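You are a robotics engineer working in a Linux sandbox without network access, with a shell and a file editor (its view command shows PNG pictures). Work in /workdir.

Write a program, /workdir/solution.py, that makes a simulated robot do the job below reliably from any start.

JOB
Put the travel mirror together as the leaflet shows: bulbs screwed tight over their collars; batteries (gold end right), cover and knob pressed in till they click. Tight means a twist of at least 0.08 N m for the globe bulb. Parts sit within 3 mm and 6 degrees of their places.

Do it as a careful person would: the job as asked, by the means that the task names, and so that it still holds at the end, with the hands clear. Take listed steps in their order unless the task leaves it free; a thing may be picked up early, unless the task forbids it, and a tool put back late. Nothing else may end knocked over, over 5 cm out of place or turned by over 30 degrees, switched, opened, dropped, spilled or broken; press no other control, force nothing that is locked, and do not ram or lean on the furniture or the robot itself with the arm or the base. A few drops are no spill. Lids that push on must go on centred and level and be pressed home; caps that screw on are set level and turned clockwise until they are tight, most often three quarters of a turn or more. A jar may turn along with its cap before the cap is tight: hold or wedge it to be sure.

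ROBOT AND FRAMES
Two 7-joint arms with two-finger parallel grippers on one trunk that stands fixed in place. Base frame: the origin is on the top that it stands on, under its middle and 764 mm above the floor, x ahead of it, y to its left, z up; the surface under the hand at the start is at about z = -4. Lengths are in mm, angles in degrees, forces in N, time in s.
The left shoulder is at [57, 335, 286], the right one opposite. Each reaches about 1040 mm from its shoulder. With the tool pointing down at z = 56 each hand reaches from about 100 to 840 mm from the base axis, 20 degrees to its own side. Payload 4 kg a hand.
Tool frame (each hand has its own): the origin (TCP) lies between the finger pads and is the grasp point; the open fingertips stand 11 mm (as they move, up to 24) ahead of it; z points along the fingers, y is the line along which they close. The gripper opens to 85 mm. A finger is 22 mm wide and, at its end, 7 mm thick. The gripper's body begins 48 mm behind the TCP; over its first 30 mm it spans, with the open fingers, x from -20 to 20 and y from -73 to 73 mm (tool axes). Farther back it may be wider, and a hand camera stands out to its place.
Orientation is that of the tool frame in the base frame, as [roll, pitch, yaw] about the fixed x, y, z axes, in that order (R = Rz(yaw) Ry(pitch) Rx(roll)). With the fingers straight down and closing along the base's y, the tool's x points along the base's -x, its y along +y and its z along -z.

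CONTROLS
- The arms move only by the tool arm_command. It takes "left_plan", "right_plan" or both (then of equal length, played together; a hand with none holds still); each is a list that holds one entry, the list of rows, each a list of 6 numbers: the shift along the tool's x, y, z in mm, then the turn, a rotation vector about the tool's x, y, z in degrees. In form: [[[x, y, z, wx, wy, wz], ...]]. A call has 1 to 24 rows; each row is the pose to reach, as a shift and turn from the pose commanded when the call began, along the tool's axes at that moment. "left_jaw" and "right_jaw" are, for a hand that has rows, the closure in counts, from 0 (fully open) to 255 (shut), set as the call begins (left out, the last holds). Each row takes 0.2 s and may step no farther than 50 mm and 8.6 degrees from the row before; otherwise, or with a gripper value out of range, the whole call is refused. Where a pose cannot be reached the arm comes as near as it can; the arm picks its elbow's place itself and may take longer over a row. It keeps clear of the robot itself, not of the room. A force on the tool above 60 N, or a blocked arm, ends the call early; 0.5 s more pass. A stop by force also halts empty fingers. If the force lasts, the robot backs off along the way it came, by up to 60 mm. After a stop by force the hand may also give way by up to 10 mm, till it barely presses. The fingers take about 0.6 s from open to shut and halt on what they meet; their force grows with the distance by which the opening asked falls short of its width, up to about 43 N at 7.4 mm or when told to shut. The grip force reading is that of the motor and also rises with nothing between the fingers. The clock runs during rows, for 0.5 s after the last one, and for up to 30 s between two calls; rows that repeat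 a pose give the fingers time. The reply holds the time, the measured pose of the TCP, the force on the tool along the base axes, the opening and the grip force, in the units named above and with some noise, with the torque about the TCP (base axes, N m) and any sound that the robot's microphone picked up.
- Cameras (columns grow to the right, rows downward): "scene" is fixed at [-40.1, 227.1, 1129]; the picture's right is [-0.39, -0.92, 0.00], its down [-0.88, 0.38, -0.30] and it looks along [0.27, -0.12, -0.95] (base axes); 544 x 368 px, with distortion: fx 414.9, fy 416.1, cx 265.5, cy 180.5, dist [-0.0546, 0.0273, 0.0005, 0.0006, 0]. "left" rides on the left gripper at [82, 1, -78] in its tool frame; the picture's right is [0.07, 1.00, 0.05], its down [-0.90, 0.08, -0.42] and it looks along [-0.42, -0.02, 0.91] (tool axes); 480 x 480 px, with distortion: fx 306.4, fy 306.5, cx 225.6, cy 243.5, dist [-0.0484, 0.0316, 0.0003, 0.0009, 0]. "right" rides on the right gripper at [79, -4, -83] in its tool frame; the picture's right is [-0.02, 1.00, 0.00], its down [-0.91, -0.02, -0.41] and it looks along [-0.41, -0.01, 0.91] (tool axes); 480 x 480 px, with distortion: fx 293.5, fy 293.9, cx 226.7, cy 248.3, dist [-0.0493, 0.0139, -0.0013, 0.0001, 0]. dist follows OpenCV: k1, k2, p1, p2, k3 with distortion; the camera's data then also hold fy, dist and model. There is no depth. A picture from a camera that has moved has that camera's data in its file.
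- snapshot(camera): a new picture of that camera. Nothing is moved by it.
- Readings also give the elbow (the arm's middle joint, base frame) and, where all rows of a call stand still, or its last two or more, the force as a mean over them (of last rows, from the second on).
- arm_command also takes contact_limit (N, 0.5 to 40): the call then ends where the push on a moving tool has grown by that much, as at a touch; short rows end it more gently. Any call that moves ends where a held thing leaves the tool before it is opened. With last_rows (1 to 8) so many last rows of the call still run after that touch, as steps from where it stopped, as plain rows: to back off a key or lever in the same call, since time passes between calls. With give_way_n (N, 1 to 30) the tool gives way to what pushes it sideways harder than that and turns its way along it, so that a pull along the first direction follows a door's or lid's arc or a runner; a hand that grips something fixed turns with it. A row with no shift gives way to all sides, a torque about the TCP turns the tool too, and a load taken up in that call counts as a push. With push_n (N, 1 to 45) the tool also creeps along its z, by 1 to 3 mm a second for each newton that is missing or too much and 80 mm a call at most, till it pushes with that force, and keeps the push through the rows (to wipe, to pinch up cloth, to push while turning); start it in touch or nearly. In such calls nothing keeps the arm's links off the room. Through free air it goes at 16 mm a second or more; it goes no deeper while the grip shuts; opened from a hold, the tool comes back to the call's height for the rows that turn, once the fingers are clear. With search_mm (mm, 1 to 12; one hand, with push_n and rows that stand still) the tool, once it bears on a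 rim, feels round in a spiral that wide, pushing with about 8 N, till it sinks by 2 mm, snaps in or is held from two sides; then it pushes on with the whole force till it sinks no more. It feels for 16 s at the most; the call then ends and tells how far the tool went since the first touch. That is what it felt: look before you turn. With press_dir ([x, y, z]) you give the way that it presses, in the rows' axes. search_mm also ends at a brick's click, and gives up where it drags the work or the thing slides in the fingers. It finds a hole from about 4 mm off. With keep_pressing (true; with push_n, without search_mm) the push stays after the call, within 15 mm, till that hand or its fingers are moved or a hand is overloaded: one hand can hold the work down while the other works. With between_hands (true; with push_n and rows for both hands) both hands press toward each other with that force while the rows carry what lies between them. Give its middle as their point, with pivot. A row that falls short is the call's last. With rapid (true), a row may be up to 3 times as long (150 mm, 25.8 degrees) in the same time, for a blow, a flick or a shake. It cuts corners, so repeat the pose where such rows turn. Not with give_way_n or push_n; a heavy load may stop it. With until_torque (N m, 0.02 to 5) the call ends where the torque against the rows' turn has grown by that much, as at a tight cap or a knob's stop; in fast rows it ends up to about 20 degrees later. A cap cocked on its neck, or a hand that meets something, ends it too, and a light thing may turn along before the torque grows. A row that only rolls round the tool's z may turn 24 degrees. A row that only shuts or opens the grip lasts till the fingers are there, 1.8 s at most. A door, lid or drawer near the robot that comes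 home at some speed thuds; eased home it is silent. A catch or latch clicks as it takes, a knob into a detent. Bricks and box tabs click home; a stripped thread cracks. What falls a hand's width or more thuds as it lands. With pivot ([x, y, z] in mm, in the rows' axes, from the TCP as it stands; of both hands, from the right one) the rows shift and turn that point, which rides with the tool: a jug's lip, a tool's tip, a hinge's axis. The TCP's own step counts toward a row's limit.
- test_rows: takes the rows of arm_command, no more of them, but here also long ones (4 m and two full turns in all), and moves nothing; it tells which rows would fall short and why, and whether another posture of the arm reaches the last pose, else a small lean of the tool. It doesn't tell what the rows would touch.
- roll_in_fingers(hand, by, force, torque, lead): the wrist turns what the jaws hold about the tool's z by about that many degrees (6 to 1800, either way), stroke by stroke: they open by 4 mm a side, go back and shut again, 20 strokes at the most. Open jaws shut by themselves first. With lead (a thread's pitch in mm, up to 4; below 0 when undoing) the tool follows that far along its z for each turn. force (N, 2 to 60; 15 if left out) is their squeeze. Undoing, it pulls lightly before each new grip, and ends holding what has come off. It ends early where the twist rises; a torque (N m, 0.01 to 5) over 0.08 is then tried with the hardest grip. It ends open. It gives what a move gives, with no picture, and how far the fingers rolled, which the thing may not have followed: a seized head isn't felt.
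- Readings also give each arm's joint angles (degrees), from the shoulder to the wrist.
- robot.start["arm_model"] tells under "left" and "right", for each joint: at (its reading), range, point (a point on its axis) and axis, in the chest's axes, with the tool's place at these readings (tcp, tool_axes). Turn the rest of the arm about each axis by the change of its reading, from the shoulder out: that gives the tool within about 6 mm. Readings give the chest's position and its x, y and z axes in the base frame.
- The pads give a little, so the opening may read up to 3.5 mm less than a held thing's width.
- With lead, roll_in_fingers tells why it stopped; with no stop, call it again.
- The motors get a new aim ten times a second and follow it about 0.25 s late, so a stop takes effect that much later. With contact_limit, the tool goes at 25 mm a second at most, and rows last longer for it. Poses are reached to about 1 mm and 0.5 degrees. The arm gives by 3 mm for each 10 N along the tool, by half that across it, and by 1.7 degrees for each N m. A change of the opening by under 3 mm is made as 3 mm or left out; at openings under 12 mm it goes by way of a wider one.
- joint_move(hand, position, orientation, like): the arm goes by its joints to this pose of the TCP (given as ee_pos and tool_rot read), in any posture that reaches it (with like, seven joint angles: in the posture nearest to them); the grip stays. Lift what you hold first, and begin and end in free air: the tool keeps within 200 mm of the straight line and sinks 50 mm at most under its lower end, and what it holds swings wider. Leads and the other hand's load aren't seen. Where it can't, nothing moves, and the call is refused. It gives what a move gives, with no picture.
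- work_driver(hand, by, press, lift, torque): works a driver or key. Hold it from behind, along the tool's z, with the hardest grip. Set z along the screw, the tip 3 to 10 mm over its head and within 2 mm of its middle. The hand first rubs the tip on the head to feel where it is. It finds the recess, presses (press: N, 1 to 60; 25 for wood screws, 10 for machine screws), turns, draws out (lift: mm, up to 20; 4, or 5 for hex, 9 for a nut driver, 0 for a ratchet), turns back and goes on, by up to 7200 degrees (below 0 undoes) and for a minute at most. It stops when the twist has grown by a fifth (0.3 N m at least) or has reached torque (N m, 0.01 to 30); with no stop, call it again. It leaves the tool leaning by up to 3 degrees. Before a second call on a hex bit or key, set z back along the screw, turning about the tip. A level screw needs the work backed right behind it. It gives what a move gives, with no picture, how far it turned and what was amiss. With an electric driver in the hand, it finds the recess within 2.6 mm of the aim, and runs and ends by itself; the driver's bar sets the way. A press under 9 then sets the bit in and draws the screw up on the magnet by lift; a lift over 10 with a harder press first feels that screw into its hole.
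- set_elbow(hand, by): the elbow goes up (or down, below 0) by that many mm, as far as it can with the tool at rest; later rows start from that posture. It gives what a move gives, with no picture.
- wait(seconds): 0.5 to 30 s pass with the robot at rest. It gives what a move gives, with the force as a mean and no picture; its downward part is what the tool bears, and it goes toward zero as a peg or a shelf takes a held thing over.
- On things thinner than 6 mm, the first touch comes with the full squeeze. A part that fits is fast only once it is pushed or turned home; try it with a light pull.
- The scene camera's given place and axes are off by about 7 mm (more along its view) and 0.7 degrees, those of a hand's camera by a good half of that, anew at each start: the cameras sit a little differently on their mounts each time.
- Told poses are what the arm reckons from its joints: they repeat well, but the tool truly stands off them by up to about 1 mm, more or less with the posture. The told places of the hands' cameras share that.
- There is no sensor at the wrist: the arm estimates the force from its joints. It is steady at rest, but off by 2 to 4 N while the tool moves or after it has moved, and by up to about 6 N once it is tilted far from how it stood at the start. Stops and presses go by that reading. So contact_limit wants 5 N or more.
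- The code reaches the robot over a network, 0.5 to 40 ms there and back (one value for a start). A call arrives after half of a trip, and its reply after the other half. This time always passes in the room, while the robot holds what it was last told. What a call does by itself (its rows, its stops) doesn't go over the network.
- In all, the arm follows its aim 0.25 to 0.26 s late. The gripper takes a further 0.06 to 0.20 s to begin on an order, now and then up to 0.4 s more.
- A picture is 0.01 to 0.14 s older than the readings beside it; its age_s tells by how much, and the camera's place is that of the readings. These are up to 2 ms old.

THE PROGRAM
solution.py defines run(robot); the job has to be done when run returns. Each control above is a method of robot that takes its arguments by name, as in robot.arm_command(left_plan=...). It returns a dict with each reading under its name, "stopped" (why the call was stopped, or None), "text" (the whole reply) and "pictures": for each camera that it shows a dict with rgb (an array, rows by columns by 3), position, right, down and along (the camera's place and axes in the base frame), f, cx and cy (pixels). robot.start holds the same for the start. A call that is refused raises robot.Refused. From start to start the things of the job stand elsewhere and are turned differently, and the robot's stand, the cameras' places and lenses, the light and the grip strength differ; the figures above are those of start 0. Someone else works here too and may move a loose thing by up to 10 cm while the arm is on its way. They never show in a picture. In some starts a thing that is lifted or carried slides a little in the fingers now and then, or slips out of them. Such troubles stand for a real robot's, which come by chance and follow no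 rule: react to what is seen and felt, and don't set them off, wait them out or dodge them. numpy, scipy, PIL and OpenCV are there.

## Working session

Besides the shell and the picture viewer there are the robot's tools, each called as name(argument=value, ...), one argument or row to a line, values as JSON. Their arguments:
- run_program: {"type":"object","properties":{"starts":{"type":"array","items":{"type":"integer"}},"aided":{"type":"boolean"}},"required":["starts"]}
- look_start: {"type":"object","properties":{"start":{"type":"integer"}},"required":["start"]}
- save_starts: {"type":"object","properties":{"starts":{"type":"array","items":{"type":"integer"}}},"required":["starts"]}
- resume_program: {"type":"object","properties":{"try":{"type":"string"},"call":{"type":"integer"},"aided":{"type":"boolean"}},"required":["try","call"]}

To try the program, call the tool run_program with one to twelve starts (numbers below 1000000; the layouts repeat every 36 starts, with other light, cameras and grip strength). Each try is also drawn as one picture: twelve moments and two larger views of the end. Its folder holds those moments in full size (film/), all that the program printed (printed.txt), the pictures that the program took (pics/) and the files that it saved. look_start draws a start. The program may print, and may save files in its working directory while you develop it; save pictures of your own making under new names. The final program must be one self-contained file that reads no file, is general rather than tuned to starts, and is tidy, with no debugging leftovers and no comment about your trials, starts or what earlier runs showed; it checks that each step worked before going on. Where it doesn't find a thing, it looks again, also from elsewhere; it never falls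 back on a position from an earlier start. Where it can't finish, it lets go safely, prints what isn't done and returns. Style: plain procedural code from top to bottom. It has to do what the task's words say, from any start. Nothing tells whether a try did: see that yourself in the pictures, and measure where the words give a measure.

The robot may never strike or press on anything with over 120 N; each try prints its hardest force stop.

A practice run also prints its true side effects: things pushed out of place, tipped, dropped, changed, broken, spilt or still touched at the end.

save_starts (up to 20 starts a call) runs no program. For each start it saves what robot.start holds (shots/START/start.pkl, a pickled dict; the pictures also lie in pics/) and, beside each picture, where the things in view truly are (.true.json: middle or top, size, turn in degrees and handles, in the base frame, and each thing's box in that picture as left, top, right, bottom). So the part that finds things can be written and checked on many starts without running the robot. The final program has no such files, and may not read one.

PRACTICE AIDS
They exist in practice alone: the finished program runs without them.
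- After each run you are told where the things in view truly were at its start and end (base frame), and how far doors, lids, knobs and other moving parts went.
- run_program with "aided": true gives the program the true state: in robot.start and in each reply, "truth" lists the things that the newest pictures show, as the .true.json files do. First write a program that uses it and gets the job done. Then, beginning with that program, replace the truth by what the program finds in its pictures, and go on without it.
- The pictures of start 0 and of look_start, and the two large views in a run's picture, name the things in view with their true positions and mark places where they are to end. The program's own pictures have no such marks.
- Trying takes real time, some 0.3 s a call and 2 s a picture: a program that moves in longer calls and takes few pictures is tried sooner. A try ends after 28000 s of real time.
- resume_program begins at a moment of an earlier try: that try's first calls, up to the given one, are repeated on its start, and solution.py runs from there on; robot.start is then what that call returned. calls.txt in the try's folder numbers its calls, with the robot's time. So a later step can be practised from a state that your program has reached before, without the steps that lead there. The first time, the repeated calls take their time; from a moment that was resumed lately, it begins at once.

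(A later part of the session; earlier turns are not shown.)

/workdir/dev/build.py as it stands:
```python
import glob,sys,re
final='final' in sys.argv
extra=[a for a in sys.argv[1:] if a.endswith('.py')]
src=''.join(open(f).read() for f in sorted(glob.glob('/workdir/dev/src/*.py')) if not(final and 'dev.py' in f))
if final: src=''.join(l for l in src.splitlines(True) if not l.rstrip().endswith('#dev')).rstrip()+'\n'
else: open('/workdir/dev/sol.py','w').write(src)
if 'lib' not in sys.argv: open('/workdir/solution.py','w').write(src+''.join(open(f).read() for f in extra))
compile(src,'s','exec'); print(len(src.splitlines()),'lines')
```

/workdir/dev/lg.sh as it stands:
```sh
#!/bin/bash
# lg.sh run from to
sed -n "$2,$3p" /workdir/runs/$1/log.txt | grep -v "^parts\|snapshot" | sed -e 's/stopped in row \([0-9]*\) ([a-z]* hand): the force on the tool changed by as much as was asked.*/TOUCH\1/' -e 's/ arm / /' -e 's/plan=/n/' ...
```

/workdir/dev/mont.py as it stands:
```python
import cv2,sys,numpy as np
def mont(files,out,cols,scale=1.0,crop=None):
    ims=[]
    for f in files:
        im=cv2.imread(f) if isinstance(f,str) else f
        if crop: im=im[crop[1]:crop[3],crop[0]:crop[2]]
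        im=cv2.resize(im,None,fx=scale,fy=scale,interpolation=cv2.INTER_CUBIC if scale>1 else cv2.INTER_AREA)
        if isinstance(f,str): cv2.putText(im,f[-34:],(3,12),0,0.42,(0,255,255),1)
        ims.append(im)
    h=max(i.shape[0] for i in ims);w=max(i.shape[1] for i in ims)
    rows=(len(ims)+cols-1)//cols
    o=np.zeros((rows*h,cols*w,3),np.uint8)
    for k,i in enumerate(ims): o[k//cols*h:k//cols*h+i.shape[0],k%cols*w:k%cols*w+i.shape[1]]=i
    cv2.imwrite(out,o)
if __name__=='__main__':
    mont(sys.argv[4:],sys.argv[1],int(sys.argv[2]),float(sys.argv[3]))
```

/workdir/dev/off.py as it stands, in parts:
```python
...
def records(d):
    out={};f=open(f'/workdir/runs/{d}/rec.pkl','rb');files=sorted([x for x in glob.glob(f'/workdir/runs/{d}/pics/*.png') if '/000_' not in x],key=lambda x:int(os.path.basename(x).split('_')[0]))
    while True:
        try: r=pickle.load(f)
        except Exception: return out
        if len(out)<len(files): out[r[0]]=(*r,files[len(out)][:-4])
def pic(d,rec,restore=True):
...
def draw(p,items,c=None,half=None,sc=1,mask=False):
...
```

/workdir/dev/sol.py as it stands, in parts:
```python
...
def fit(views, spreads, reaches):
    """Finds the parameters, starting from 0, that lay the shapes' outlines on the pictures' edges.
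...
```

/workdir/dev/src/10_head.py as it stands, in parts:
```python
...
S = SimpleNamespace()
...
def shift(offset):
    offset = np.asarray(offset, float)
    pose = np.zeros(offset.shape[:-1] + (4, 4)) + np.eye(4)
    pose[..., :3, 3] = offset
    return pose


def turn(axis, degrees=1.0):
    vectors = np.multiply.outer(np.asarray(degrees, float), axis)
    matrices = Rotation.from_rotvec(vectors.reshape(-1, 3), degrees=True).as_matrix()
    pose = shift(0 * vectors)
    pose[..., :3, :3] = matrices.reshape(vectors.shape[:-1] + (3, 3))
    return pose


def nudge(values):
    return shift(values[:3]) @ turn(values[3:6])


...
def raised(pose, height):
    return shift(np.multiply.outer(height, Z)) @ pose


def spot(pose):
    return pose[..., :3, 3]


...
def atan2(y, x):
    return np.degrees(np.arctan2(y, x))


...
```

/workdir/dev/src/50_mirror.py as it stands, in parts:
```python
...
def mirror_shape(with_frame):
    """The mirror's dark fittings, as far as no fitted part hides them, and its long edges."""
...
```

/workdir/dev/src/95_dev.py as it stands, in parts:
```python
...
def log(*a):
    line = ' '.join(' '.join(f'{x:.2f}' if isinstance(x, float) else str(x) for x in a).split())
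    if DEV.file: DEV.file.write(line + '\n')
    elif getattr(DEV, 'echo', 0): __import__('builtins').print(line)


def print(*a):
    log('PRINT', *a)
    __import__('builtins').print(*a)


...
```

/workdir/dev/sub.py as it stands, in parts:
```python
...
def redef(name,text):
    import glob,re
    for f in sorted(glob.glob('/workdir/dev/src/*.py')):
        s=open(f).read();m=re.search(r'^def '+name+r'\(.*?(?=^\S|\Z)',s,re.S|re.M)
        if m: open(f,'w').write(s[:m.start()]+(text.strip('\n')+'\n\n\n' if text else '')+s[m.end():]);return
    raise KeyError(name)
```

```bash
cd /workdir; cat dev/off.py; cat dev/sub.py; cat dev/t20.py | head -50; head -60 runs/017_start37/log.txt | cut -c1-220
```

```text
import sys,glob,json,os; sys.path.insert(0,'/workdir/dev')
import sol
from sol import *
from mont import mont
from builtins import print
def records(d):
    out={};f=open(f'/workdir/runs/{d}/rec.pkl','rb');files=sorted([x for x in glob.glob(f'/workdir/runs/{d}/pics/*.png') if '/000_' not in x],key=lambda x:int(os.path.basename(x).split('_')[0]))
    while True:
        try: r=pickle.load(f)
        except Exception: return out
        if len(out)<len(files): out[r[0]]=(*r,files[len(out)][:-4])
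def pic(d,rec,restore=True):
    n,cam,state,truth,b=rec
    keep=dict(vars(S))
    shot=json.load(open(b+'.json'));shot['rgb']=cv2.imread(b+'.png')[...,::-1].copy()
    vars(S).update(copy.deepcopy(state));S.robot=SimpleNamespace(snapshot=lambda camera:{'pictures':{cam:shot}})
    if not hasattr(S,'unknown'): S.unknown=[]
    p=photograph(cam);p.raw=shot['rgb'];p.truth=truth;p.number=n
    if not restore: vars(S).update(keep)
    return p
def draw(p,items,c=None,half=None,sc=1,mask=False):
    im=np.ascontiguousarray(p.raw[...,::-1])
    if mask: im[p.clear==0,0]=200
    if c is None: c=np.array(im.shape[1::-1])/2;half=c
    half=np.ones(2)*half
    im=cv2.warpAffine(im,np.array([[sc,0,sc*(half[0]-c[0])],[0,sc,sc*(half[1]-c[1])]],float),(int(2*half[0]*sc),int(2*half[1]*sc)),flags=cv2.INTER_CUBIC)
    for it in items:
        shape,pose=it[:2];pl=inv(viewpoint(p))@scaled(pose)
        for q in through_lens(p,apply(pl,outline(p,shape,pl)[0])):
            u,v=np.round((q-c+half)*sc).astype(int)
            if 0<=u<im.shape[1] and 0<=v<im.shape[0]: im[v:v+1+(sc>1.5),u:u+1+(sc>1.5)]=it[2] if len(it)>2 else (0,255,0)
    return im
CAL=pickle.load(open('/workdir/dev/cal.pkl','rb'))
NAME={'battery':'battery','cover':'battery cover','knob':'dimmer knob','collar':'chrome collar','bulb':'globe bulb'}
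SURVEYS=['013_start25']+[os.path.basename(d) for d in sorted(glob.glob('/workdir/runs/014*'))]
def survey_pics(d):
    R=records(d);st=pickle.load(open(f'/workdir/runs/{d}/st_survey.pkl','rb'))
    ps=[pic(d,R[n]) for _,n in st['pictures']];vars(S).update(st)
    for h in HANDS: S.eye[h],S.mirror,S.scale=CAL[d,h]
    S.kit=S.tray=S.mirror;T=[]
    for r in R.values():
        for t in r[3] or []:
            if not any(t['name']==u['name'] and norm(np.subtract(t['centre'],u['centre']))<5 for u in T): T.append(t)
    return ps,T
def centre(kind,pose): return spot(pose)-(8*S.scale*pose[:3,2] if kind=='bulb' else 0)
def nearest(T,kind,pose):
    c=[t for t in T if t['name']==NAME[kind]]
    return min(c,key=lambda t:norm(centre(kind,pose)-t['centre'])) if c else dict(centre=[9999]*3,tilt=0,yaw=0)
def crop(p,kind,pose,size=96,txt='',ol=True):
    h=(34 if kind!='cover' else 130)*p.focal[0]/norm(spot(pose-viewpoint(p)))
    im=draw(p,[(KINDS[kind].shape,pose)] if ol else [],project(p,centre(kind,pose)[None])[0],h,size/2/h+1e-6)
    cv2.putText(im,txt,(1,9),0,.33,(0,255,255));return im
def oldpic(f,hand,op=85.3):
    r=pickle.load(open(f,'rb'));shot=list(r['pictures'].values())[0] if 'pictures' in r else r
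    S.robot=SimpleNamespace(snapshot=lambda camera:{'pictures':{hand:shot}});S.reply[hand+'_opening']=op
    p=photograph(hand);p.raw=shot['rgb'];return p
def wire(p,things,im=None,col=(0,255,0)):
    im=np.ascontiguousarray(p.raw[...,::-1]) if im is None else im
    for frame,half,r in things:
        if half[0]==0 and half[1]==0:
            L=[circle(r,z,count=24) for z in np.linspace(-half[2],half[2],int(half[2]/40)+2)];L=[np.r_[l,l[:1]] for l in L]
        else:
            c=box(-half[0]-r,half[0]+r,-half[1]-r,half[1]+r,-half[2],half[2]);L=[np.linspace(c[a],c[b],12) for a in range(8) for b in range(a) if bin(a^b).count('1')==1]
        for l in L:
            q=apply(inv(viewpoint(p))@frame,l);ok=q[:,2]>np.hypot(q[:,0],q[:,1])/1.3
            if ok.sum()>1: cv2.polylines(im,[through_lens(p,q[ok]).round().astype(np.int32)],False,col,1)
    return im
def sub(f,a,b):
    s=open('/workdir/dev/src/'+f).read(); assert s.count(a)==1,(f,a,s.count(a)); open('/workdir/dev/src/'+f,'w').write(s.replace(a,b))
def redef(name,text):
    import glob,re
    for f in sorted(glob.glob('/workdir/dev/src/*.py')):
        s=open(f).read();m=re.search(r'^def '+name+r'\(.*?(?=^\S|\Z)',s,re.S|re.M)
        if m: open(f,'w').write(s[:m.start()]+(text.strip('\n')+'\n\n\n' if text else '')+s[m.end():]);return
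    raise KeyError(name)
from off import *
import re
def cases(d):
  R=records(d);L=open(f'runs/{d}/log.txt').read().split('\n');cur=[]
  for i,l in enumerate(L):
    if l.startswith('====='): cur=[]
    if 'snapshot' in l: cur.append(int(l.split()[0][1:]))
    if l.startswith('measured'):
        k=l.split()[1];c=np.array(re.search(r'\[(.*?)\]',l)[1].split(),float)
        ps=[pic(d,R[n]) for n in cur];part=min(loose(k),key=lambda q:norm(spot(q.pose)-c))
        yield k,part,ps
if __name__=='__main__':
 for d in sys.argv[1:]:
  for k,part,ps in cases(d):
    if k=='bulb': continue
    P=part.pose;P=shift(spot(P)*(X+Y)+Z*(ground_level(spot(P)[None])[0]+S.scale*KINDS[k].seats[0][2]))@turn(Z,atan2(P[1,0],P[0,0]))
    p=ps[-1];sh=KINDS[k].shape;h=KINDS[k].seats[0][2]
    def pl(v,i):
        D=np.diag([1+v[3],1+v[4],1+v[4],1]) if k=='battery' else np.diag([1+v[3],1+v[4],1,1]) if k=='cover' else shift(-h*Z)@np.diag([1+v[3+(i==2)],1+v[3+(i==2)],1+v[5],1])@shift(h*Z)
        return inv(viewpoint(p))@scaled(P@shift([v[0],v[1],0])@turn(Z,v[2]))@D
    v,s=fit([(p,[x],(lambda v,i=i:pl(v,i))) for i,x in enumerate(sh)],[3,3,3,.05,.05,.05],(6,4,3,2,2))
    print(k,p.number,int(norm(spot(viewpoint(p)-P))),(v[3:6]*100).round(1),s)
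#2 t5 arm r plan=24 p [304.6, -643.2, 344.9] F [0 1 1] Tz -0.11 op 85.3/0 j [-90 18 -52 85 14 84 45]
#3 t8 arm r plan=13 p [129.4, -723.7, 345.4] F [0 0 1] Tz -0.16 op 85.3/0 j [-101 14 -28 85 7 83 -7]
#5 t14 arm l plan=24 p [355.2, 615.5, 345.3] F [ 0 -1 0] Tz 0.10 op 85.3/0 j [-38 13 8 84 -2 83 53]
#6 t17 arm l plan=13 p [129.0, 723.4, 344.9] F [-1 0 1] Tz -0.08 op 85.3/0 j [-56 13 32 87 -7 83 8]
#7 snapshot scene
#9 t24 arm l plan=24,jaw=0 p [247.2, 16.1, 344.7] F [-1 0 0] Tz 0.08 op 85.3/0 j [ 21 -6 -33 107 -6 60 9]
#10 t25 arm l plan=2,jaw=0 p [247.7, 16.3, 344.7] F [-1 0 0] Tz 0.08 op 85.3/0 j [ 21 -6 -33 107 -6 60 9]
#11 snapshot left
settle [ -0.41 -1.16 -12.45 1.49 0.25] [0.98]
#13 t30 arm l plan=13,jaw=0 p [221.8, -35.8, 212.4] F [-1 -1 2] Tz 0.11 op 85.3/0 j [ 58 18 -28 110 33 56 -102]
#14 snapshot left
#16 t34 arm l plan=16,jaw=0 p [323.2, 88.8, 172.0] F [-2 0 2] Tz 0.04 op 85.3/0 j [-40 50 -74 124 8 33 25]
#17 t37 set l by=101.0 p [323.0, 88.6, 172.2] F [-2 1 0] Tz -0.08 op 85.3/0 j [-15 28 -29 125 -44 46 79]
#18 snapshot left
#20 t39 arm l plan=10,jaw=0 p [346.6, -9.1, 204.9] F [0 1 1] Tz -0.09 op 85.3/0 j [ 35 29 -2 91 -19 69 -1]
#21 snapshot left
calibrate left [-0.52 0.65 -0.45 0.09 0.24 -0.32 0.27 -0.51 12.63 0.38 -0.02] 0.35 [1. 0.97 0.98]
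calibrate left [ 0.39 -0.22 4.86 0.07 -0.01 -0.22 -0.02 -0.38 -0.14 0.23 -0.02] 0.34 [1. 0.98 0.98 0.48 0.43 0.45]
mirror [282.97 -33.76 26.04] -90.90 295.56
#23 t44 arm l plan=19,jaw=0 p [124.7, 125.3, 231.2] F [0 1 0] Tz -0.06 op 85.3/0 j [ 21 -5 -22 130 -22 63 120]
#24 snapshot left
#26 t47 arm l plan=9,jaw=0 p [197.4, 339.8, 224.5] F [0 0 0] Tz -0.06 op 85.3/0 j [ -3 1 4 127 -1 74 126]
#27 snapshot left
#29 t50 arm l plan=11,jaw=0 p [380.7, 382.2, 231.5] F [-2 0 1] Tz 0.01 op 85.3/0 j [-14 6 15 118 -24 58 103]
#30 snapshot left
#32 t53 arm l plan=11,jaw=0 p [436.3, 134.9, 231.3] F [-1 1 -1] Tz -0.06 op 85.3/0 j [ 11 23 -4 95 -17 68 113]
#33 snapshot left
#35 t58 arm l plan=24 p [265.1, 676.3, 344.9] F [ 0 -1 0] Tz 0.02 op 85.3/0 j [-28 16 46 86 -14 85 33]
#36 t60 arm l plan=7 p [129.3, 723.8, 345.4] F [-1 0 0] Tz -0.06 op 85.3/0 j [-38 16 58 87 -14 84 16]
#38 t66 arm r plan=24,jaw=0 p [282.0, -33.9, 308.7] F [0 1 1] Tz 0.00 op 85.3/0 j [ 13 23 -53 88 12 85 -126]
#39 t67 arm r plan=3,jaw=0 p [282.7, -34.8, 233.8] F [0 0 0] Tz 0.04 op 85.3/0 j [ 15 26 -50 98 15 72 -128]
#40 snapshot right
#42 t72 arm r plan=24,jaw=0 p [282.7, -12.6, 233.7] F [1 1 1] Tz -0.05 op 85.3/0 j [ 7 53 -96 100 52 90 10]
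#43 t74 arm r plan=6,jaw=0 p [282.5, -8.1, 232.7] F [2 1 1] Tz -0.04 op 85.3/0 j [ 9 58 -102 100 56 95 35]
#44 t77 set r by=167.3 p [282.5, -8.2, 232.3] F [1 1 2] Tz -0.03 op 85.3/0 j [ 20 23 -50 101 20 66 73]
#45 snapshot right
#47 t80 arm r plan=15,jaw=0 p [338.8, -2.0, 220.5] F [1 0 1] Tz 0.04 op 85.3/0 j [ 36 35 -22 79 9 85 1]
#48 snapshot right
calibrate right [ 1.64 0.94 0.97 -0.4 0.08 0.22 -0.07 -0. 0.1 -0.26 0.03] 0.37 [0.95 1. 0.98]
calibrate right [-0.55 2.29 0.49 0.1 -0. 0.19 -0.34 0.35 4.68 -0.17 -0.01] 0.36 [0.94 1. 0.98 0.21 0.23 0.24]
mirror [283.33 -33.36 30.83] -91.34 299.13
#50 t84 arm r plan=9,jaw=0 p [360.9, -198.3, 232.5] F [ 2 -1 1] Tz -0.15 op 85.3/0 j [ 12 -2 -13 127 4 39 1]
#51 snapshot right
#53 t86 arm r plan=9,jaw=0 p [332.3, -420.2, 232.4] F [1 0 0] Tz -0.13 op 85.3/0 j [ -7 -10 12 133 0 39 18]
#54 snapshot right
#56 t89 arm r plan=11,jaw=0 p [109.0, -492.0, 222.2] F [2 0 2] Tz 0.09 op 85.3/0 j [ 6 -12 82 128 3 69 100]
#57 snapshot right
#59 t94 arm r plan=19,jaw=0 p [129.0, -172.8, 232.5] F [3 1 2] Tz -0.07 op 85.3/0 j [ 55 -15 16 136 -15 61 116]
#60 snapshot right
parts cov[185,250] bul[329,141] bul[258,193] bul[262,337]
parts cov[187,247] bul[329,141] bul[258,193] bul[264,339]
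parts cov[187,247] bul[329,141] bul[261,194] bul[264,339] bul[361,326] bul[450,255]
parts cov[187,247] bul[334,140] bul[261,192] bul[264,339] bul[361,326] bul[450,251] bul[472,183]
parts cov[187,247] bul[334,140] bul[261,192] bul[264,339] bul[361,326] bul[450,251] bul[472,183] col[238,-305] col[236,-368] col[176,-240] bat[316,-336] bat[318,-242] kno[402,-278]
parts cov[187,247] bul[334,140] bul[261,192] bul[264,339] bul[361,326] bul[450,251] bul[472,183] col[238,-305] col[238,-366] col[176,-240] bat[318,-333] bat[318,-242] kno[402,-278] bat[341,-477] col[168,-435] bat[315,-38
parts cov[187,247] bul[334,140] bul[261,192] bul[264,339] bul[361,326] bul[450,251] bul[472,183] col[238,-305] col[238,-366] col[176,-240] bat[318,-333] bat[318,-242] kno[402,-278] bat[341,-477] col[177,-440] bat[315,-38
parts cov[187,247] bul[334,140] bul[261,192] bul[264,339] bul[361,326] bul[450,251] bul[472,183] col[238,-305] col[238,-366] col[182,-242] bat[318,-333] bat[318,-242] kno[402,-278] bat[341,-477] col[177,-440] bat[315,-38
===== battery [ 341.44 -476.68 8.01] -> [-114.7 -106. 7. ]
#62 t106 arm r plan=24,jaw=0 p [324.0, -486.4, 140.1] F [1 1 1] Tz -0.02 op 85.3/0 j [ 7 17 41 128 -10 39 41]
#63 snapshot right
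```

```bash
cd /workdir; export OMP_NUM_THREADS=1; cat > dev/t30.py <<'E'
from off import *
import re
def calsets(d):
    R=records(d);L=open(f'runs/{d}/log.txt').read().split('\n');cur=[];seen=set()
    for l in L:
        if 'snapshot' in l: cur.append(int(l.split()[0][1:]))
        if l.startswith('calibrate') and cur[-1] not in seen:
            seen.add(cur[-1]);yield l.split()[1],[pic(d,R[n]) for n in cur[-3:]]
def mirror_truth(ps):
    return next(t for p in ps for t in p.truth or [] if 'mirror' in t['name'])
if __name__=='__main__':
    ims=[]
    for d in ['017_start37','017_start41','017_start54']:
        for hand,ps in calsets(d):
            print(d,hand,mirror_truth(ps))
            if hand=='right':
                p=ps[0];p.clear[:]=1;S.scale=1
                pads = [(np.array([[-11, y, -20], [-11, y, 11], [8, y, 11]]), -1, True) for y in (-42.65, 42.65)]
                ims.append(draw(p,[(pads,p.tool)],(240,370),(240,110),2))
    cv2.imwrite('v/a.png',np.vstack(ims))
E
python3 dev/t30.py
```

```text
017_start37 left {'name': 'travel mirror', 'centre': [283.0, -34.0, 23.0], 'size': [296.0, 250.0, 35.0], 'yaw': -91.0, 'tilt': 0, 'foot_top_z': [5.0, 40.0]}
017_start37 right {'name': 'travel mirror', 'centre': [283.0, -34.0, 23.0], 'size': [296.0, 250.0, 35.0], 'yaw': -91.0, 'tilt': 0, 'foot_top_z': [5.0, 40.0]}
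017_start41 left {'name': 'travel mirror', 'centre': [317.0, 130.0, 27.0], 'size': [315.0, 266.0, 37.0], 'yaw': -82.0, 'tilt': 0, 'foot_top_z': [8.0, 46.0]}
017_start41 right {'name': 'travel mirror', 'centre': [317.0, 130.0, 27.0], 'size': [315.0, 266.0, 37.0], 'yaw': -82.0, 'tilt': 0, 'foot_top_z': [8.0, 46.0]}
017_start54 left {'name': 'travel mirror', 'centre': [331.0, 210.0, 26.0], 'size': [303.0, 256.0, 36.0], 'yaw': -104.0, 'tilt': 0, 'foot_top_z': [8.0, 44.0]}
017_start54 right {'name': 'travel mirror', 'centre': [331.0, 210.0, 26.0], 'size': [303.0, 256.0, 36.0], 'yaw': -104.0, 'tilt': 0, 'foot_top_z': [8.0, 44.0]}
```

View /workdir/v/a.png

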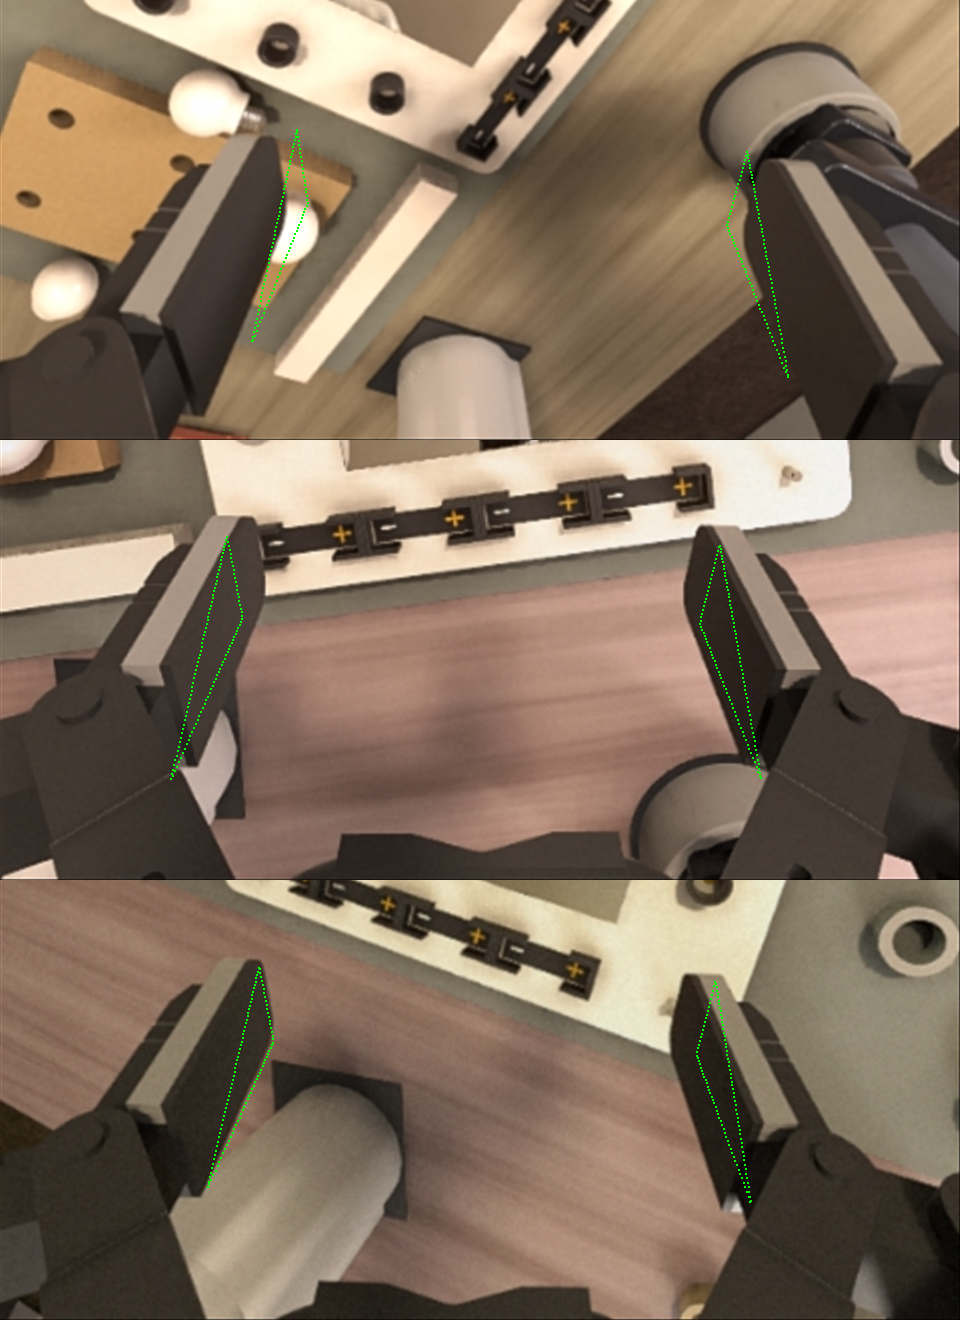

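```bash
cd /workdir/dev; export OMP_NUM_THREADS=1; cp -r src src_bak2; python3 - <<'E'
from sub import *
redef('calibrate','''
def calibrate(hand, pictures):
    """Fits the mirror's pose and scale together with how the camera sits on the hand."""
    pads = [(np.array([[-11, y, -20], [-11, y, 11], [8, y, 11]]), -1, True) for y in (-42.65, 42.65)]

    def eye(values):
        return S.eye[hand] @ nudge(values)

    def mirror(values):
        return S.mirror @ shift(values[6:9]) @ turn(Z, values[9])

    def mirror_view(k, picture):
        def placing(values):
            arm_error, size = shift(values[11 + 3 * k:14 + 3 * k]), np.diag([*[S.scale + values[10]] * 3, 1])
            return inv(picture.told @ eye(values)) @ arm_error @ mirror(values) @ size
        return picture, mirror_shape(False), placing

    def pad_views(offset):
        wholes = [SimpleNamespace(**{**vars(picture), "clear": np.ones_like(picture.clear)}) for picture in pictures]
        return [(whole, pads, lambda values: inv(S.mount[hand] @ eye(values) @ offset)) for whole in wholes]

    views = [mirror_view(k, picture) for k, picture in enumerate(pictures)]
    spreads = np.r_[[4] * 3, [0.5] * 3, [10] * 3, 3, 0.04, [0.3] * 3 * len(pictures)]
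    values, shares = fit(views, spreads, (14, 11, 9, 7, 5, 3))
    log("calibrate", hand, values[:11], values[-1], shares)  #dev
    if np.median(shares) < 0.6:
        return False
    S.eye[hand], S.mirror, S.scale = eye(values), mirror(values), S.scale + values[10]
    # Seen from above, a higher camera looks like a lower mirror: the finger pads tell them apart.
    offsets = shift(np.outer(np.arange(-16, 17, 2), [0, -0.17, 1]))
    offset = max(offsets, key=lambda offset: fit(pad_views(offset), [1, 1, 0.02, 0.01, 0.01, 0.01], (5, 3, 2))[1].sum())
    S.eye[hand], S.mirror = S.eye[hand] @ offset, raised(S.mirror, -offset[2, 3])
    values, shares = fit(views + pad_views(np.eye(4)), spreads, (6, 4, 3, 2, 2))
    log("calibrate", hand, float(offset[2, 3]), values[:11], values[-1], shares)  #dev
    S.eye[hand], S.mirror, S.scale = eye(values), mirror(values), S.scale + values[10]
    S.kit = S.tray = S.mirror
    log("mirror", spot(S.mirror), float(atan2(S.mirror[1, 0], S.mirror[0, 0])), float(S.scale * 320))  #dev
    return shares[:len(views)].min() > 0.75 and np.median(shares[len(views):]) > 0.4
''')
E
python3 build.py lib; cd ..; cat > dev/t31.py <<'E'
from t30 import *
for d in sys.argv[1:]:
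    d=os.path.basename(d)
    for hand,ps in calsets(d):
        T=mirror_truth(ps);lines=[]
        sol.log=lambda *a: lines.append(a)
        t=time.time();ok=calibrate(hand,ps)
        z=(T['foot_top_z'][0]+22*T['size'][0]/320+T['foot_top_z'][1]-16*T['size'][0]/320+T['centre'][2]+3*T['size'][0]/320)/3
        print(d[4:],hand[0],ok,'dz',lines[1][2] if len(lines)>1 else '',lines[-2][-1] if len(lines)>1 else lines[0][-1],'err',spot(S.mirror)-[*T['centre'][:2],z],round(S.scale*320-T['size'][0],1),spot(S.eye[hand]),round(time.time()-t,1))
E
python3 dev/t31.py runs/017*
```

```text
1715 lines
start36 r True dz -6.0 [1.   0.98 0.93 0.48 0.43 0.47] err [-1.03  1.12 -0.86] 1.1 [ 1.58 -4.26 -6.88] 0.8
start36 l True dz -6.0 [1.   1.   0.99 0.48 0.48 0.44] err [-1.34 -0.6   0.12] -0.2 [-3.69  0.73 -7.46] 0.8
start37 l True dz 4.0 [1.   0.98 0.98 0.48 0.43 0.46] err [-0.04  0.23  0.58] -0.4 [-0.12  0.42  4.41] 0.7
start37 r True dz 8.0 [0.95 1.   0.99 0.36 0.47 0.41] err [-0.24  0.42  1.23] -0.7 [ 0.75 -0.29  8.68] 0.7
start41 l True dz 4.0 [1.   0.98 0.98 0.48 0.47 0.42] err [-0.72  0.01 -0.26] 0.5 [-0.22 -3.17  4.44] 0.7
start41 r True dz -10.0 [0.97 0.99 0.94 0.42 0.48 0.45] err [-0.41 -0.27  0.23] 0.4 [ -0.42   0.44 -13.43] 0.8
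start42 r True dz -2.0 [1.   0.98 0.96 0.47 0.44 0.47] err [-0.92 -0.23 -0.21] 1.0 [-0.81  4.75 -1.  ] 0.7
start42 l True dz -2.0 [1.   0.99 0.98 0.49 0.46 0.44] err [-0.87  0.08  0.39] 0.2 [ 2.1  -0.5  -0.81] 0.7
start45 r True dz 0.0 [1.   1.   0.98 0.46 0.41 0.48] err [-1.53 -0.2   1.07] -0.8 [ 0.63 -2.14 -1.63] 0.8
start45 l True dz 2.0 [0.95 1.   0.99 0.48 0.48 0.48] err [-1.75 -0.32  0.14] 0.2 [-6.45 -2.6  -0.57] 0.7
start46 l True dz 0.0 [1.   0.99 0.98 0.48 0.48 0.45] err [-1.23 -0.02  0.33] 0.2 [-0.32 -2.    0.15] 0.7
start46 r True dz -4.0 [0.97 0.94 0.99 0.43 0.48 0.35] err [-1.36 -0.71  1.95] -1.4 [ 0.46 -1.79 -6.88] 0.7
start54 l True dz 2.0 [1.   1.   0.98 0.48 0.48 0.46] err [-0.64 -0.08  0.51] -0.3 [-0.03 -4.26 -1.21] 0.7
start54 r True dz -6.0 [0.99 1.   0.99 0.47 0.48 0.43] err [-0.56  0.98  0.47] 0.8 [ 2.5  -1.36 -9.84] 0.7
start59 r True dz 4.0 [1.   0.98 0.94 0.48 0.48 0.44] err [-0.08 -0.4   0.34] 0.4 [-2.1  -1.75  0.23] 0.7
start59 l True dz 2.0 [1.   0.96 0.98 0.47 0.45 0.45] err [-0.84 -1.04  0.22] 0.3 [ 1.68 -3.67 -1.49] 0.8
start61 l True dz -6.0 [0.97 0.98 0.99 0.46 0.49 0.49] err [ 1.56  1.41 -0.33] 1.0 [ 2.72  1.73 -5.85] 0.7
start61 r True dz -6.0 [0.99 0.98 0.99 0.49 0.48 0.46] err [1.56 2.33 0.47] 1.3 [-0.68  1.51 -5.69] 0.7
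start64 l True dz 4.0 [1.   0.99 0.99 0.48 0.47 0.48] err [-1.15  0.35  0.96] -0.2 [-0.44  0.98  5.31] 0.7
start64 l True dz 2.0 [1.   1.   0.99 0.47 0.42 0.47] err [-0.79  0.7  -1.12] 1.5 [-0.58  1.16  5.2 ] 0.7
start64 r True dz -2.0 [0.99 0.99 0.99 0.48 0.47 0.48] err [-1.49  1.01  1.59] -0.6 [ 1.47 -2.02 -3.35] 0.8
start67 r True dz 0.0 [0.99 0.97 0.98 0.48 0.38 0.46] err [ 0.03 -0.36  0.06] 0.7 [ 2.78 -2.22 -0.65] 0.8
start67 l True dz 2.0 [0.99 0.96 0.98 0.47 0.46 0.46] err [-1.24 -0.7  -0.03] 0.3 [ 2.03 -2.96  0.39] 0.8
start69 l True dz 2.0 [1.   0.99 0.98 0.48 0.45 0.49] err [-0.15  0.56 -0.38] 0.9 [-1.11 -0.19  0.46] 0.7
start69 r True dz 4.0 [1.   0.99 0.99 0.47 0.48 0.41] err [-0.73  1.22 -1.14] 1.1 [ 1.47 -0.3   4.38] 0.7
```

```bash
cd /workdir; grep -n "=====\|PRINT" runs/017_start36/log.txt | cut -c1-130 | tail -42; tail -30 runs/017_start36/printed.txt | cut -c1-300
```

```text
225:===== cover [227.79 300.4 13.47] -> [ -28. -106. 9.7]
232:PRINT Trouble: the cover is not where it was seen
235:===== cover [229.05 288.06 14.09] -> [ -28. -106. 9.7]
243:PRINT Trouble: the cover is not where it was seen
246:===== cover [229.05 288.06 14.09] -> [ -28. -106. 9.7]
254:PRINT Trouble: the cover is not where it was seen
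257:===== cover [229.05 288.06 14.09] -> [ -28. -106. 9.7]
265:PRINT Trouble: the cover is not where it was seen
268:===== cover [229.05 288.06 14.09] -> [ -28. -106. 9.7]
276:PRINT Trouble: the cover is not where it was seen
279:===== cover [229.05 288.06 14.09] -> [ -28. -106. 9.7]
287:PRINT Trouble: the cover is not where it was seen
290:===== search cover
302:===== cover [228.16 294.67 17.48] -> [ -28. -106. 9.7]
314:PRINT Trouble: the cover is not where it was seen
317:===== knob [ 448.64 -153.54 11.88] -> [ 128. -106. 8.3]
352:===== collar [ 74.69 -65.51 2.3 ] -> [-126. 99. 8.]
390:===== collar [ 58.4 -180.03 3.16] -> [-126. 31. 8.]
418:===== collar [ 143.23 -296.9 3.61] -> [-126. -37. 8.]
430:PRINT Trouble: the left arm stopped: out of reach
433:===== collar [ 285.65 -114.59 13.84] -> [-126. -37. 8.]
466:===== collar [ 217.63 -300.4 14.29] -> [126. 99. 8.]
496:===== collar [ 216.47 -242.53 13.06] -> [126. 31. 8.]
511:PRINT Trouble: the part slipped out of the fingers
514:===== collar [ 142.22 -297.27 3.47] -> [126. 31. 8.]
544:===== collar [ 315.4 -115.7 25.87] -> [126. 31. 8.]
551:PRINT Trouble: the collar is not where it was seen
554:===== collar [ 308.49 -144.45 14.04] -> [126. 31. 8.]
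582:===== bulb [447.37 320.77 40.25] -> [-126. 99. 37.2]
645:===== bulb [325.4 480.56 22.84] -> [-126. 31. 37.2]
669:===== bulb [450.27 391.1 42.64] -> [-126. 31. 37.2]
725:===== bulb [414.34 484.82 23.2 ] -> [-126. -37. 37.2]
752:===== bulb [309.47 395.1 41.96] -> [-126. -37. 37.2]
814:===== bulb [500.24 198.72 17.24] -> [126. 99. 37.2]
838:===== bulb [ 432.63 -163.5 24.35] -> [126. 99. 37.2]
863:===== bulb [445.77 319.12 43.19] -> [126. 99. 37.2]
923:===== bulb [509.17 393.14 16.09] -> [126. 31. 37.2]
946:===== bulb [ 432.76 -163.57 23.49] -> [126. 31. 37.2]
975:===== bulb [449.54 392.26 43.06] -> [126. 31. 37.2]
1038:===== bulb [601.38 473.19 15.02] -> [126. -37. 37.2]
1061:===== bulb [449.1 388.83 42.48] -> [126. -37. 37.2]
1122:PRINT Not done: 1 x cover.
Trouble: the part slipped out of the fingers
Trouble: the cover is not where it was seen
Trouble: the cover is not where it was seen
Trouble: the cover is not where it was seen
Trouble: the cover is not where it was seen
Trouble: the cover is not where it was seen
Trouble: the cover is not where it was seen
Trouble: the cover is not where it was seen
Trouble: the cover is not where it was seen
Trouble: the left arm stopped: out of reach
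Trouble: the part slipped out of the fingers
Trouble: the collar is not where it was seen
Not done: 1 x cover.
```

```bash
cd /workdir; dev/lg.sh 017_start36 582 644 200; for s in 36 42 45 46 54 59 64 67 69; do echo == $s; grep -n "in seat bulb" runs/017_start$s/log.txt | cut -c1-150 | sed -e 's/in seat bulb//' -e 's/tilt.*//' -e 's/\] \[[^]]*\]/]/'; done | head -60
```

```text
===== bulb [447.37 320.77 40.25] -> [-126. 99. 37.2]
#424 t568 l n14,jaw=0 p [383.3, 316.6, 163.2] F [1 1 2] Tz -0.24 op 85.1/0 j [ 16 6 17 134 -9 27 8]
tray [-0.08 0.71 0.01 0.02 0.02] [1.]
measured bulb [447.44 320.47 42.04] 0.00 [0.99] TRUE err [ 0.4 -0.5 0.5] tilt 0
plan bulb seat left cost 1.20 lean 0.00 w 37.59 [422.44 209.5 60.21]
#427 t572 l n7,jaw=76 p [446.4, 321.4, 100.1] F [1 2 3] Tz -0.04 op 60.5/0 j [ 15 28 20 115 -15 39 -2]
measured bulb [447.48 320.55 42.3 ] 0.00 [0.99 1. ] TRUE err [ 0.5 -0.4 0.8] tilt 0
#429 t575 l n2,cont=9,jaw=112 p [447.2, 320.9, 55.1] F [2 1 2] Tz 0.09 op 48.4/0 j [ 13 34 16 117 -18 31 1]
#430 t576 l n2,jaw=255 p [447.2, 320.8, 55.2] F [2 1 2] Tz 0.09 op 36.4/30 j [ 13 34 16 117 -18 31 1]
#431 t577 l n1,cont=12 p [446.4, 321.3, 75.3] F [0 2 0] Tz -0.20 op 36.4/30 j [ 14 31 18 116 -16 35 0]
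#433 t581 l n14 p [422.3, 209.9, 135.1] F [0 2 1] Tz 0.03 op 36.4/30 j [ 48 26 40 114 -23 47 -83]
in hand [ 0.23 0. 12.9 ] moved [-0.1 -0.04 0.46] [0. 0. 0.] 0.90 1
follow [ 0.32 0.64 -0.13 0.17 -0.11] [0.69]
follow [-0.15 -0.14 -0.01 -0.01 0.07] [0.84]
#435 t582 l n3 p [422.8, 210.3, 99.5] F [2 2 2] Tz -0.04 op 36.4/30 j [ 45 30 37 117 -28 42 -79]
#436 t583 l n1,cont=7 p [423.0, 209.6, 81.9] F [1 2 3] Tz 0.13 op 36.4/30 j [ 43 32 35 118 -30 39 -78] TOUCH1
over place [0.05 0.4 8.47]
#437 t589 l n23,push=5,unti=0.3 p [423.1, 210.4, 80.6] F [0 3 5] Tz -0.01 op 36.4/30 j [ 5 31 -18 116 16 35 61]
over place [0.19 0.95 7.17]
#438 t589 l n1 p [423.1, 210.4, 80.6] F [0 2 3] Tz -0.05 op 36.4/30 j [ 5 31 -18 116 16 35 61]
#439 t591 l n4 p [422.7, 210.6, 80.9] F [ 0 2 -6] Tz -0.12 op 36.4/30 j [ 5 31 -18 116 16 35 61]
#440 t592 l n3 p [423.0, 210.5, 80.7] F [-1 2 -1] Tz -0.13 op 36.4/29 j [ 5 31 -18 116 16 35 61]
over place [0.06 1.05 7.27]
#441 t593 l n2,jaw=119 p [422.8, 210.3, 81.0] F [-1 2 0] Tz -0.06 op 45.9/0 j [ 5 31 -18 116 16 35 61]
#442 t594 l n3 p [422.9, 210.7, 131.6] F [ 2 2 -1] Tz -0.22 op 45.9/0 j [ 2 26 -21 113 13 44 64]
#444 t600 l n24,jaw=94 p [422.9, 209.5, 130.8] F [1 2 1] Tz -0.08 op 54.0/0 j [ 38 25 26 114 -16 45 -90]
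#445 t601 l n2,jaw=94 p [422.7, 209.3, 128.3] F [2 3 2] Tz -0.13 op 54.0/0 j [ 37 25 26 114 -16 44 -90]
follow [ 0.07 -0.43 0.38 0.05 -0.04] [0.79]
follow [-0.29 -0.22 -0. -0.01 0.05] [0.89]
in seat bulb [-0.2 0.1 -0.22] [ 0.02 -0.03 -0.03] [0.82] TRUE err [-0.7 -1.4 1.2] tilt 0
#447 t603 l n2,cont=9,jaw=118 p [421.7, 209.5, 80.4] F [1 2 2] Tz 0.06 op 45.9/0 j [ 35 31 23 117 -20 36 -86]
#448 t604 l n2,jaw=154 p [422.8, 209.8, 81.0] F [3 2 1] Tz 0.01 op 36.7/17 j [ 35 31 23 117 -21 36 -86]
#449 t608 l n12,unti=0.2 p [422.5, 210.5, 79.0] F [1 4 4] Tz -0.02 op 36.7/17 j [-23 50 -66 116 58 56 90]
#450 t609 l n1,jaw=121 p [422.4, 209.2, 79.2] F [1 2 1] Tz -0.18 op 44.5/0 j [-23 50 -66 115 58 56 90]
#451 t613 l n13 p [422.3, 209.1, 79.7] F [0 2 2] Tz -0.18 op 44.5/0 j [ 56 40 56 118 -46 47 -62]
#452 t614 l n2,jaw=154 p [422.3, 209.3, 79.7] F [0 3 2] Tz -0.19 op 37.5/18 j [ 56 40 55 118 -46 47 -61]
#453 t616 l n12,unti=0.2 p [421.5, 209.9, 79.3] F [0 3 0] Tz -0.20 op 37.5/17 j [ 29 30 15 117 -13 34 -37] stopped in row 4 (left hand): the torque grew by the amount asked; the commanded pose is now 
#454 t619 l n5,unti=0.2 p [421.4, 210.1, 79.2] F [0 2 1] Tz -0.03 op 37.5/18 j [ 26 30 10 117 -9 34 -26]
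#455 t620 l n2,jaw=121 p [421.7, 209.2, 78.4] F [0 3 0] Tz -0.12 op 45.1/0 j [ 29 30 15 117 -13 34 -38]
#456 t622 l n4 p [421.8, 210.1, 78.1] F [1 1 0] Tz -0.03 op 45.1/0 j [ 56 40 56 118 -46 47 -61]
#457 t623 l n2,jaw=154 p [422.5, 210.1, 78.3] F [2 1 2] Tz -0.02 op 36.4/17 j [ 56 40 56 118 -46 47 -61]
#458 t626 l n12,unti=0.2 p [421.9, 210.4, 76.6] F [-3 2 4] Tz 0.09 op 36.4/17 j [-20 46 -59 116 53 50 68]
#459 t627 l n1,jaw=121 p [422.0, 210.3, 76.6] F [0 3 2] Tz 0.05 op 45.1/0 j [-20 46 -59 116 53 50 68]
#460 t630 l n13 p [422.1, 209.1, 76.7] F [0 2 1] Tz -0.07 op 45.1/0 j [ 57 41 57 119 -48 48 -59]
#461 t632 l n2,jaw=154 p [422.0, 209.7, 76.8] F [1 2 2] Tz -0.09 op 37.5/17 j [ 57 40 57 119 -48 47 -59]
#462 t636 l n12,unti=0.2 p [422.5, 210.6, 74.9] F [0 5 2] Tz -0.14 op 37.5/18 j [-19 45 -57 116 52 49 68]
#463 t637 l n1,jaw=121 p [422.3, 210.0, 75.4] F [1 3 2] Tz 0.00 op 45.1/0 j [-19 45 -57 116 52 49 68]
#464 t641 l n13 p [421.9, 209.6, 75.8] F [-1 2 2] Tz -0.01 op 45.1/0 j [ 54 39 52 119 -45 45 -62]
#465 t642 l n2,jaw=154 p [422.0, 208.7, 76.0] F [ 0 -1 5] Tz -0.03 op 36.4/17 j [ 54 39 53 118 -45 45 -63]
#466 t644 l n12,unti=0.2 p [422.3, 210.2, 75.0] F [3 2 1] Tz -0.09 op 37.2/20 j [ 16 30 -3 117 3 32 -14] stopped in row 7 (left hand): the torque grew by the amount asked; the commanded pose is now th
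#467 t646 l n5,unti=0.2 p [421.7, 210.4, 75.0] F [-1 3 2] Tz -0.19 op 37.5/17 j [ 14 30 -5 117 6 32 -8] stopped in row 5 (left hand): the torque grew by the amount asked; the commanded pose is now the
#468 t647 l n3 p [421.7, 210.4, 75.0] F [-2 2 1] Tz 0.08 op 37.5/17 j [ 14 30 -5 117 6 32 -7]
#469 t648 l n2,jaw=115 p [422.2, 210.4, 75.0] F [0 2 1] Tz 0.03 op 47.3/0 j [ 14 30 -6 117 6 32 -7]
#470 t649 l n3 p [421.7, 210.3, 125.7] F [2 2 1] Tz -0.20 op 47.3/0 j [ 13 24 -7 114 5 41 -6]
follow [-0.98 -0.39 -0.08 0.28 -0.01] [0.71]
follow [ 0.02 -0.04 -0.01 0.03 0.1 ] [0.74]
in seat bulb [0.11 0.36 0.72] [ 0.07 0.02 -0.34] [0.85] TRUE err [-0.1 -0.5 -0.2] tilt 0
== 36
616: [-0.2 0.1 -0.22] [0.82] TRUE err [-0.7 -1.4 1.2] 
644: [0.11 0.36 0.72] [0.85] TRUE err [-0.1 -0.5 -0.2] 
704: [-0.5 0.03 0.99] [0.86] TRUE err [-0.1 -1.9 -0.6] 
724: [-0.89 -0.04 2.82] [0.93] TRUE err [-0.4 -0.8 -3. ] 
789: [-0.81 0.3 0.56] [0.86] TRUE err [-0.1 -1.6 0.6] 
813: [0.24 0.23 0.93] [1.] TRUE err [ 0.4 -0.4 -0.1] 
899: [-0.13 0.31 -0.39] [0.94] TRUE err [-0.4 -0.5 2. ] 
922: [0.18 0.04 1.14] [0.97] TRUE err [-0.3 -0.6 -0.2] 
1014: [ 0.15 0.21 -0.19] [0.86] TRUE err [-0.6 -0.3 1.8] 
1037: [ 0.96 -0.07 1.05] [0.99] TRUE err [0.1 0.5 0. ] 
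1095: [-0.43 0.52 0.11] [0.71] TRUE err [-0.9 -1.1 1.7] 
1118: [-0.04 0.02 0.54] [0.97] TRUE err [-0.9 -1.1 0.4] 
== 42
748: [-0.16 0.31 0.03] [0.94] TRUE err [-0.2 0.1 0.6] 
771: [0.12 0.14 0.69] [0.97] TRUE err [0.3 0.7 0.2] 
832: [-0.22 0.67 0.19] [0.93] TRUE err [-0.4 -0.1 0.5] 
855: [0.04 0.39 0.24] [0.91] TRUE err [-0.5 0.2 0.6] 
960: [-0.77 -1.09 0.72] [0.86] TRUE err [ 1.3 -0.5 0.1] 
979: [0.7 0.45 1.48] [1.] TRUE err [-0.1 0.7 -0.5] 
1049: [0.17 0.33 0.83] [0.95] TRUE err [-0.3 1. -0.1] 
1072: [0.29 0.16 0.84] [0.94] TRUE err [-0.3 1.1 0.1] 
== 45
667: [ 0.11 -0.05 1.07] [0.89] TRUE err [-0.3 -0.1 0.2] 
699: [0.71 0.56 0.44] [0.88] TRUE err [0.1 1.3 0.2] 
794: [ 0.08 -0.04 0.21] [0.91] TRUE err [ 0.1 -0.4 0.9] 
822: [0.45 0.47 1.02] [1.] TRUE err [-0.1 0.1 0.2] 
882: [-0.39 0.02 -0.23] [0.92] TRUE err [-0.6 -0.4 0.6] 
919: [-0.27 0.21 0.77] [0.93] TRUE err [-0.5 -0.3 -0.6] 
1002: [-0.18 0.02 0.77] [0.95] TRUE err [-0.9 -0.8 0.5] 
1039: [-0.3 -0.09 0.54] [0.96] TRUE err [ 0.8 -0.2 0.4] 
1098: [-0.35 0.38 -0.01] [0.91] TRUE err [-0.5 -0.8 1.5] 
1142: [-0.19 0.36 1.04] [0.87] TRUE err [ 0.9 -0.3 -0.3] 
1271: [0.05 0.23 0.57] [0.92] TRUE err [-0.4 0.5 0.4] 
1305: [0.61 0.31 0.57] [1.] TRUE err [-0.3 0.8 0.3] 
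== 46
597: [-0.68 0.04 0.51] [0.75] TRUE err [-0.2 -0.7 1.3] 
620: [-0.29 0.3 0.72] [0.87] TRUE err [-0.3 -0.4 -0.1] 
655: [0.17 0.82 1.58] [0.81] TRUE err [-1.3 0.8 -0.2] 
674: [0.81 0.44 1.67] [0.91] TRUE err [-0.5 0.2 -0.6] 
737: [0.54 0.57 0.98] [0.91] TRUE err [-1.3 -0.7 0.9] 
760: [-0.87 0.94 2.03] [0.73] TRUE err [-1.7 -1.8 -0.8] 
849: [ 0.37 0.59 -0.65] [0.89] TRUE err [-1.1 0.8 1.8] 
873: [0.68 0.76 1.13] [0.78] TRUE err [-1.1 0.1 -0.2] 
981: [0.08 0.02 0.2 ] [0.78] TRUE err [-0.2 0.2 0.8] 
1000: [ 0.36 -0.57 0.75] [0.75] TRUE err [-0.7 -0.2 -0. ] 
1062: [0. 0.22 0.85] [0.77] TRUE err [-0.7 0.7 1.2] 
1081: [-0. 0.43 0.74] [0.66] TRUE err [-1.6 -0. -0. ] 
== 54
661: [-0.62 -0.41 0.72] [0.8] TRUE err [ 0.6 -0.7 0. ] 
684: [-0.56 -0.28 0.43] [0.84] TRUE err [-0.4 -0.8 -0.3] 
745: [-0.53 -0.62 0.36] [0.88] TRUE err [-0.4 -0.4 0.2] 
768: [-0.27 -0.36 0.49] [0.82] TRUE err [ 0.3 -0.7 -0.1] 
845: [-0.04 -0.32 -0.41] [0.88] TRUE err [ 0.4 -0.3 0.8] 
864: [ 0.49 -0.19 0.77] [0.97] TRUE err [ 0.3 0.3 -0.3] 
925: [ 0.19 -0.22 0.75] [0.88] TRUE err [ 1.2 0.2 -0.3] 
944: [ 0.32 -0.53 0.36] [0.94] TRUE err [ 0.6 0.4 -0.4] 
1029: [-0.18 0.25 -0.29] [0.85] TRUE err [ 0.6 -0.2 1.4] 
1053: [0.65 0.53 0.53] [0.91] TRUE err [ 0.2 0.5 -0.2] 
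== 59
```

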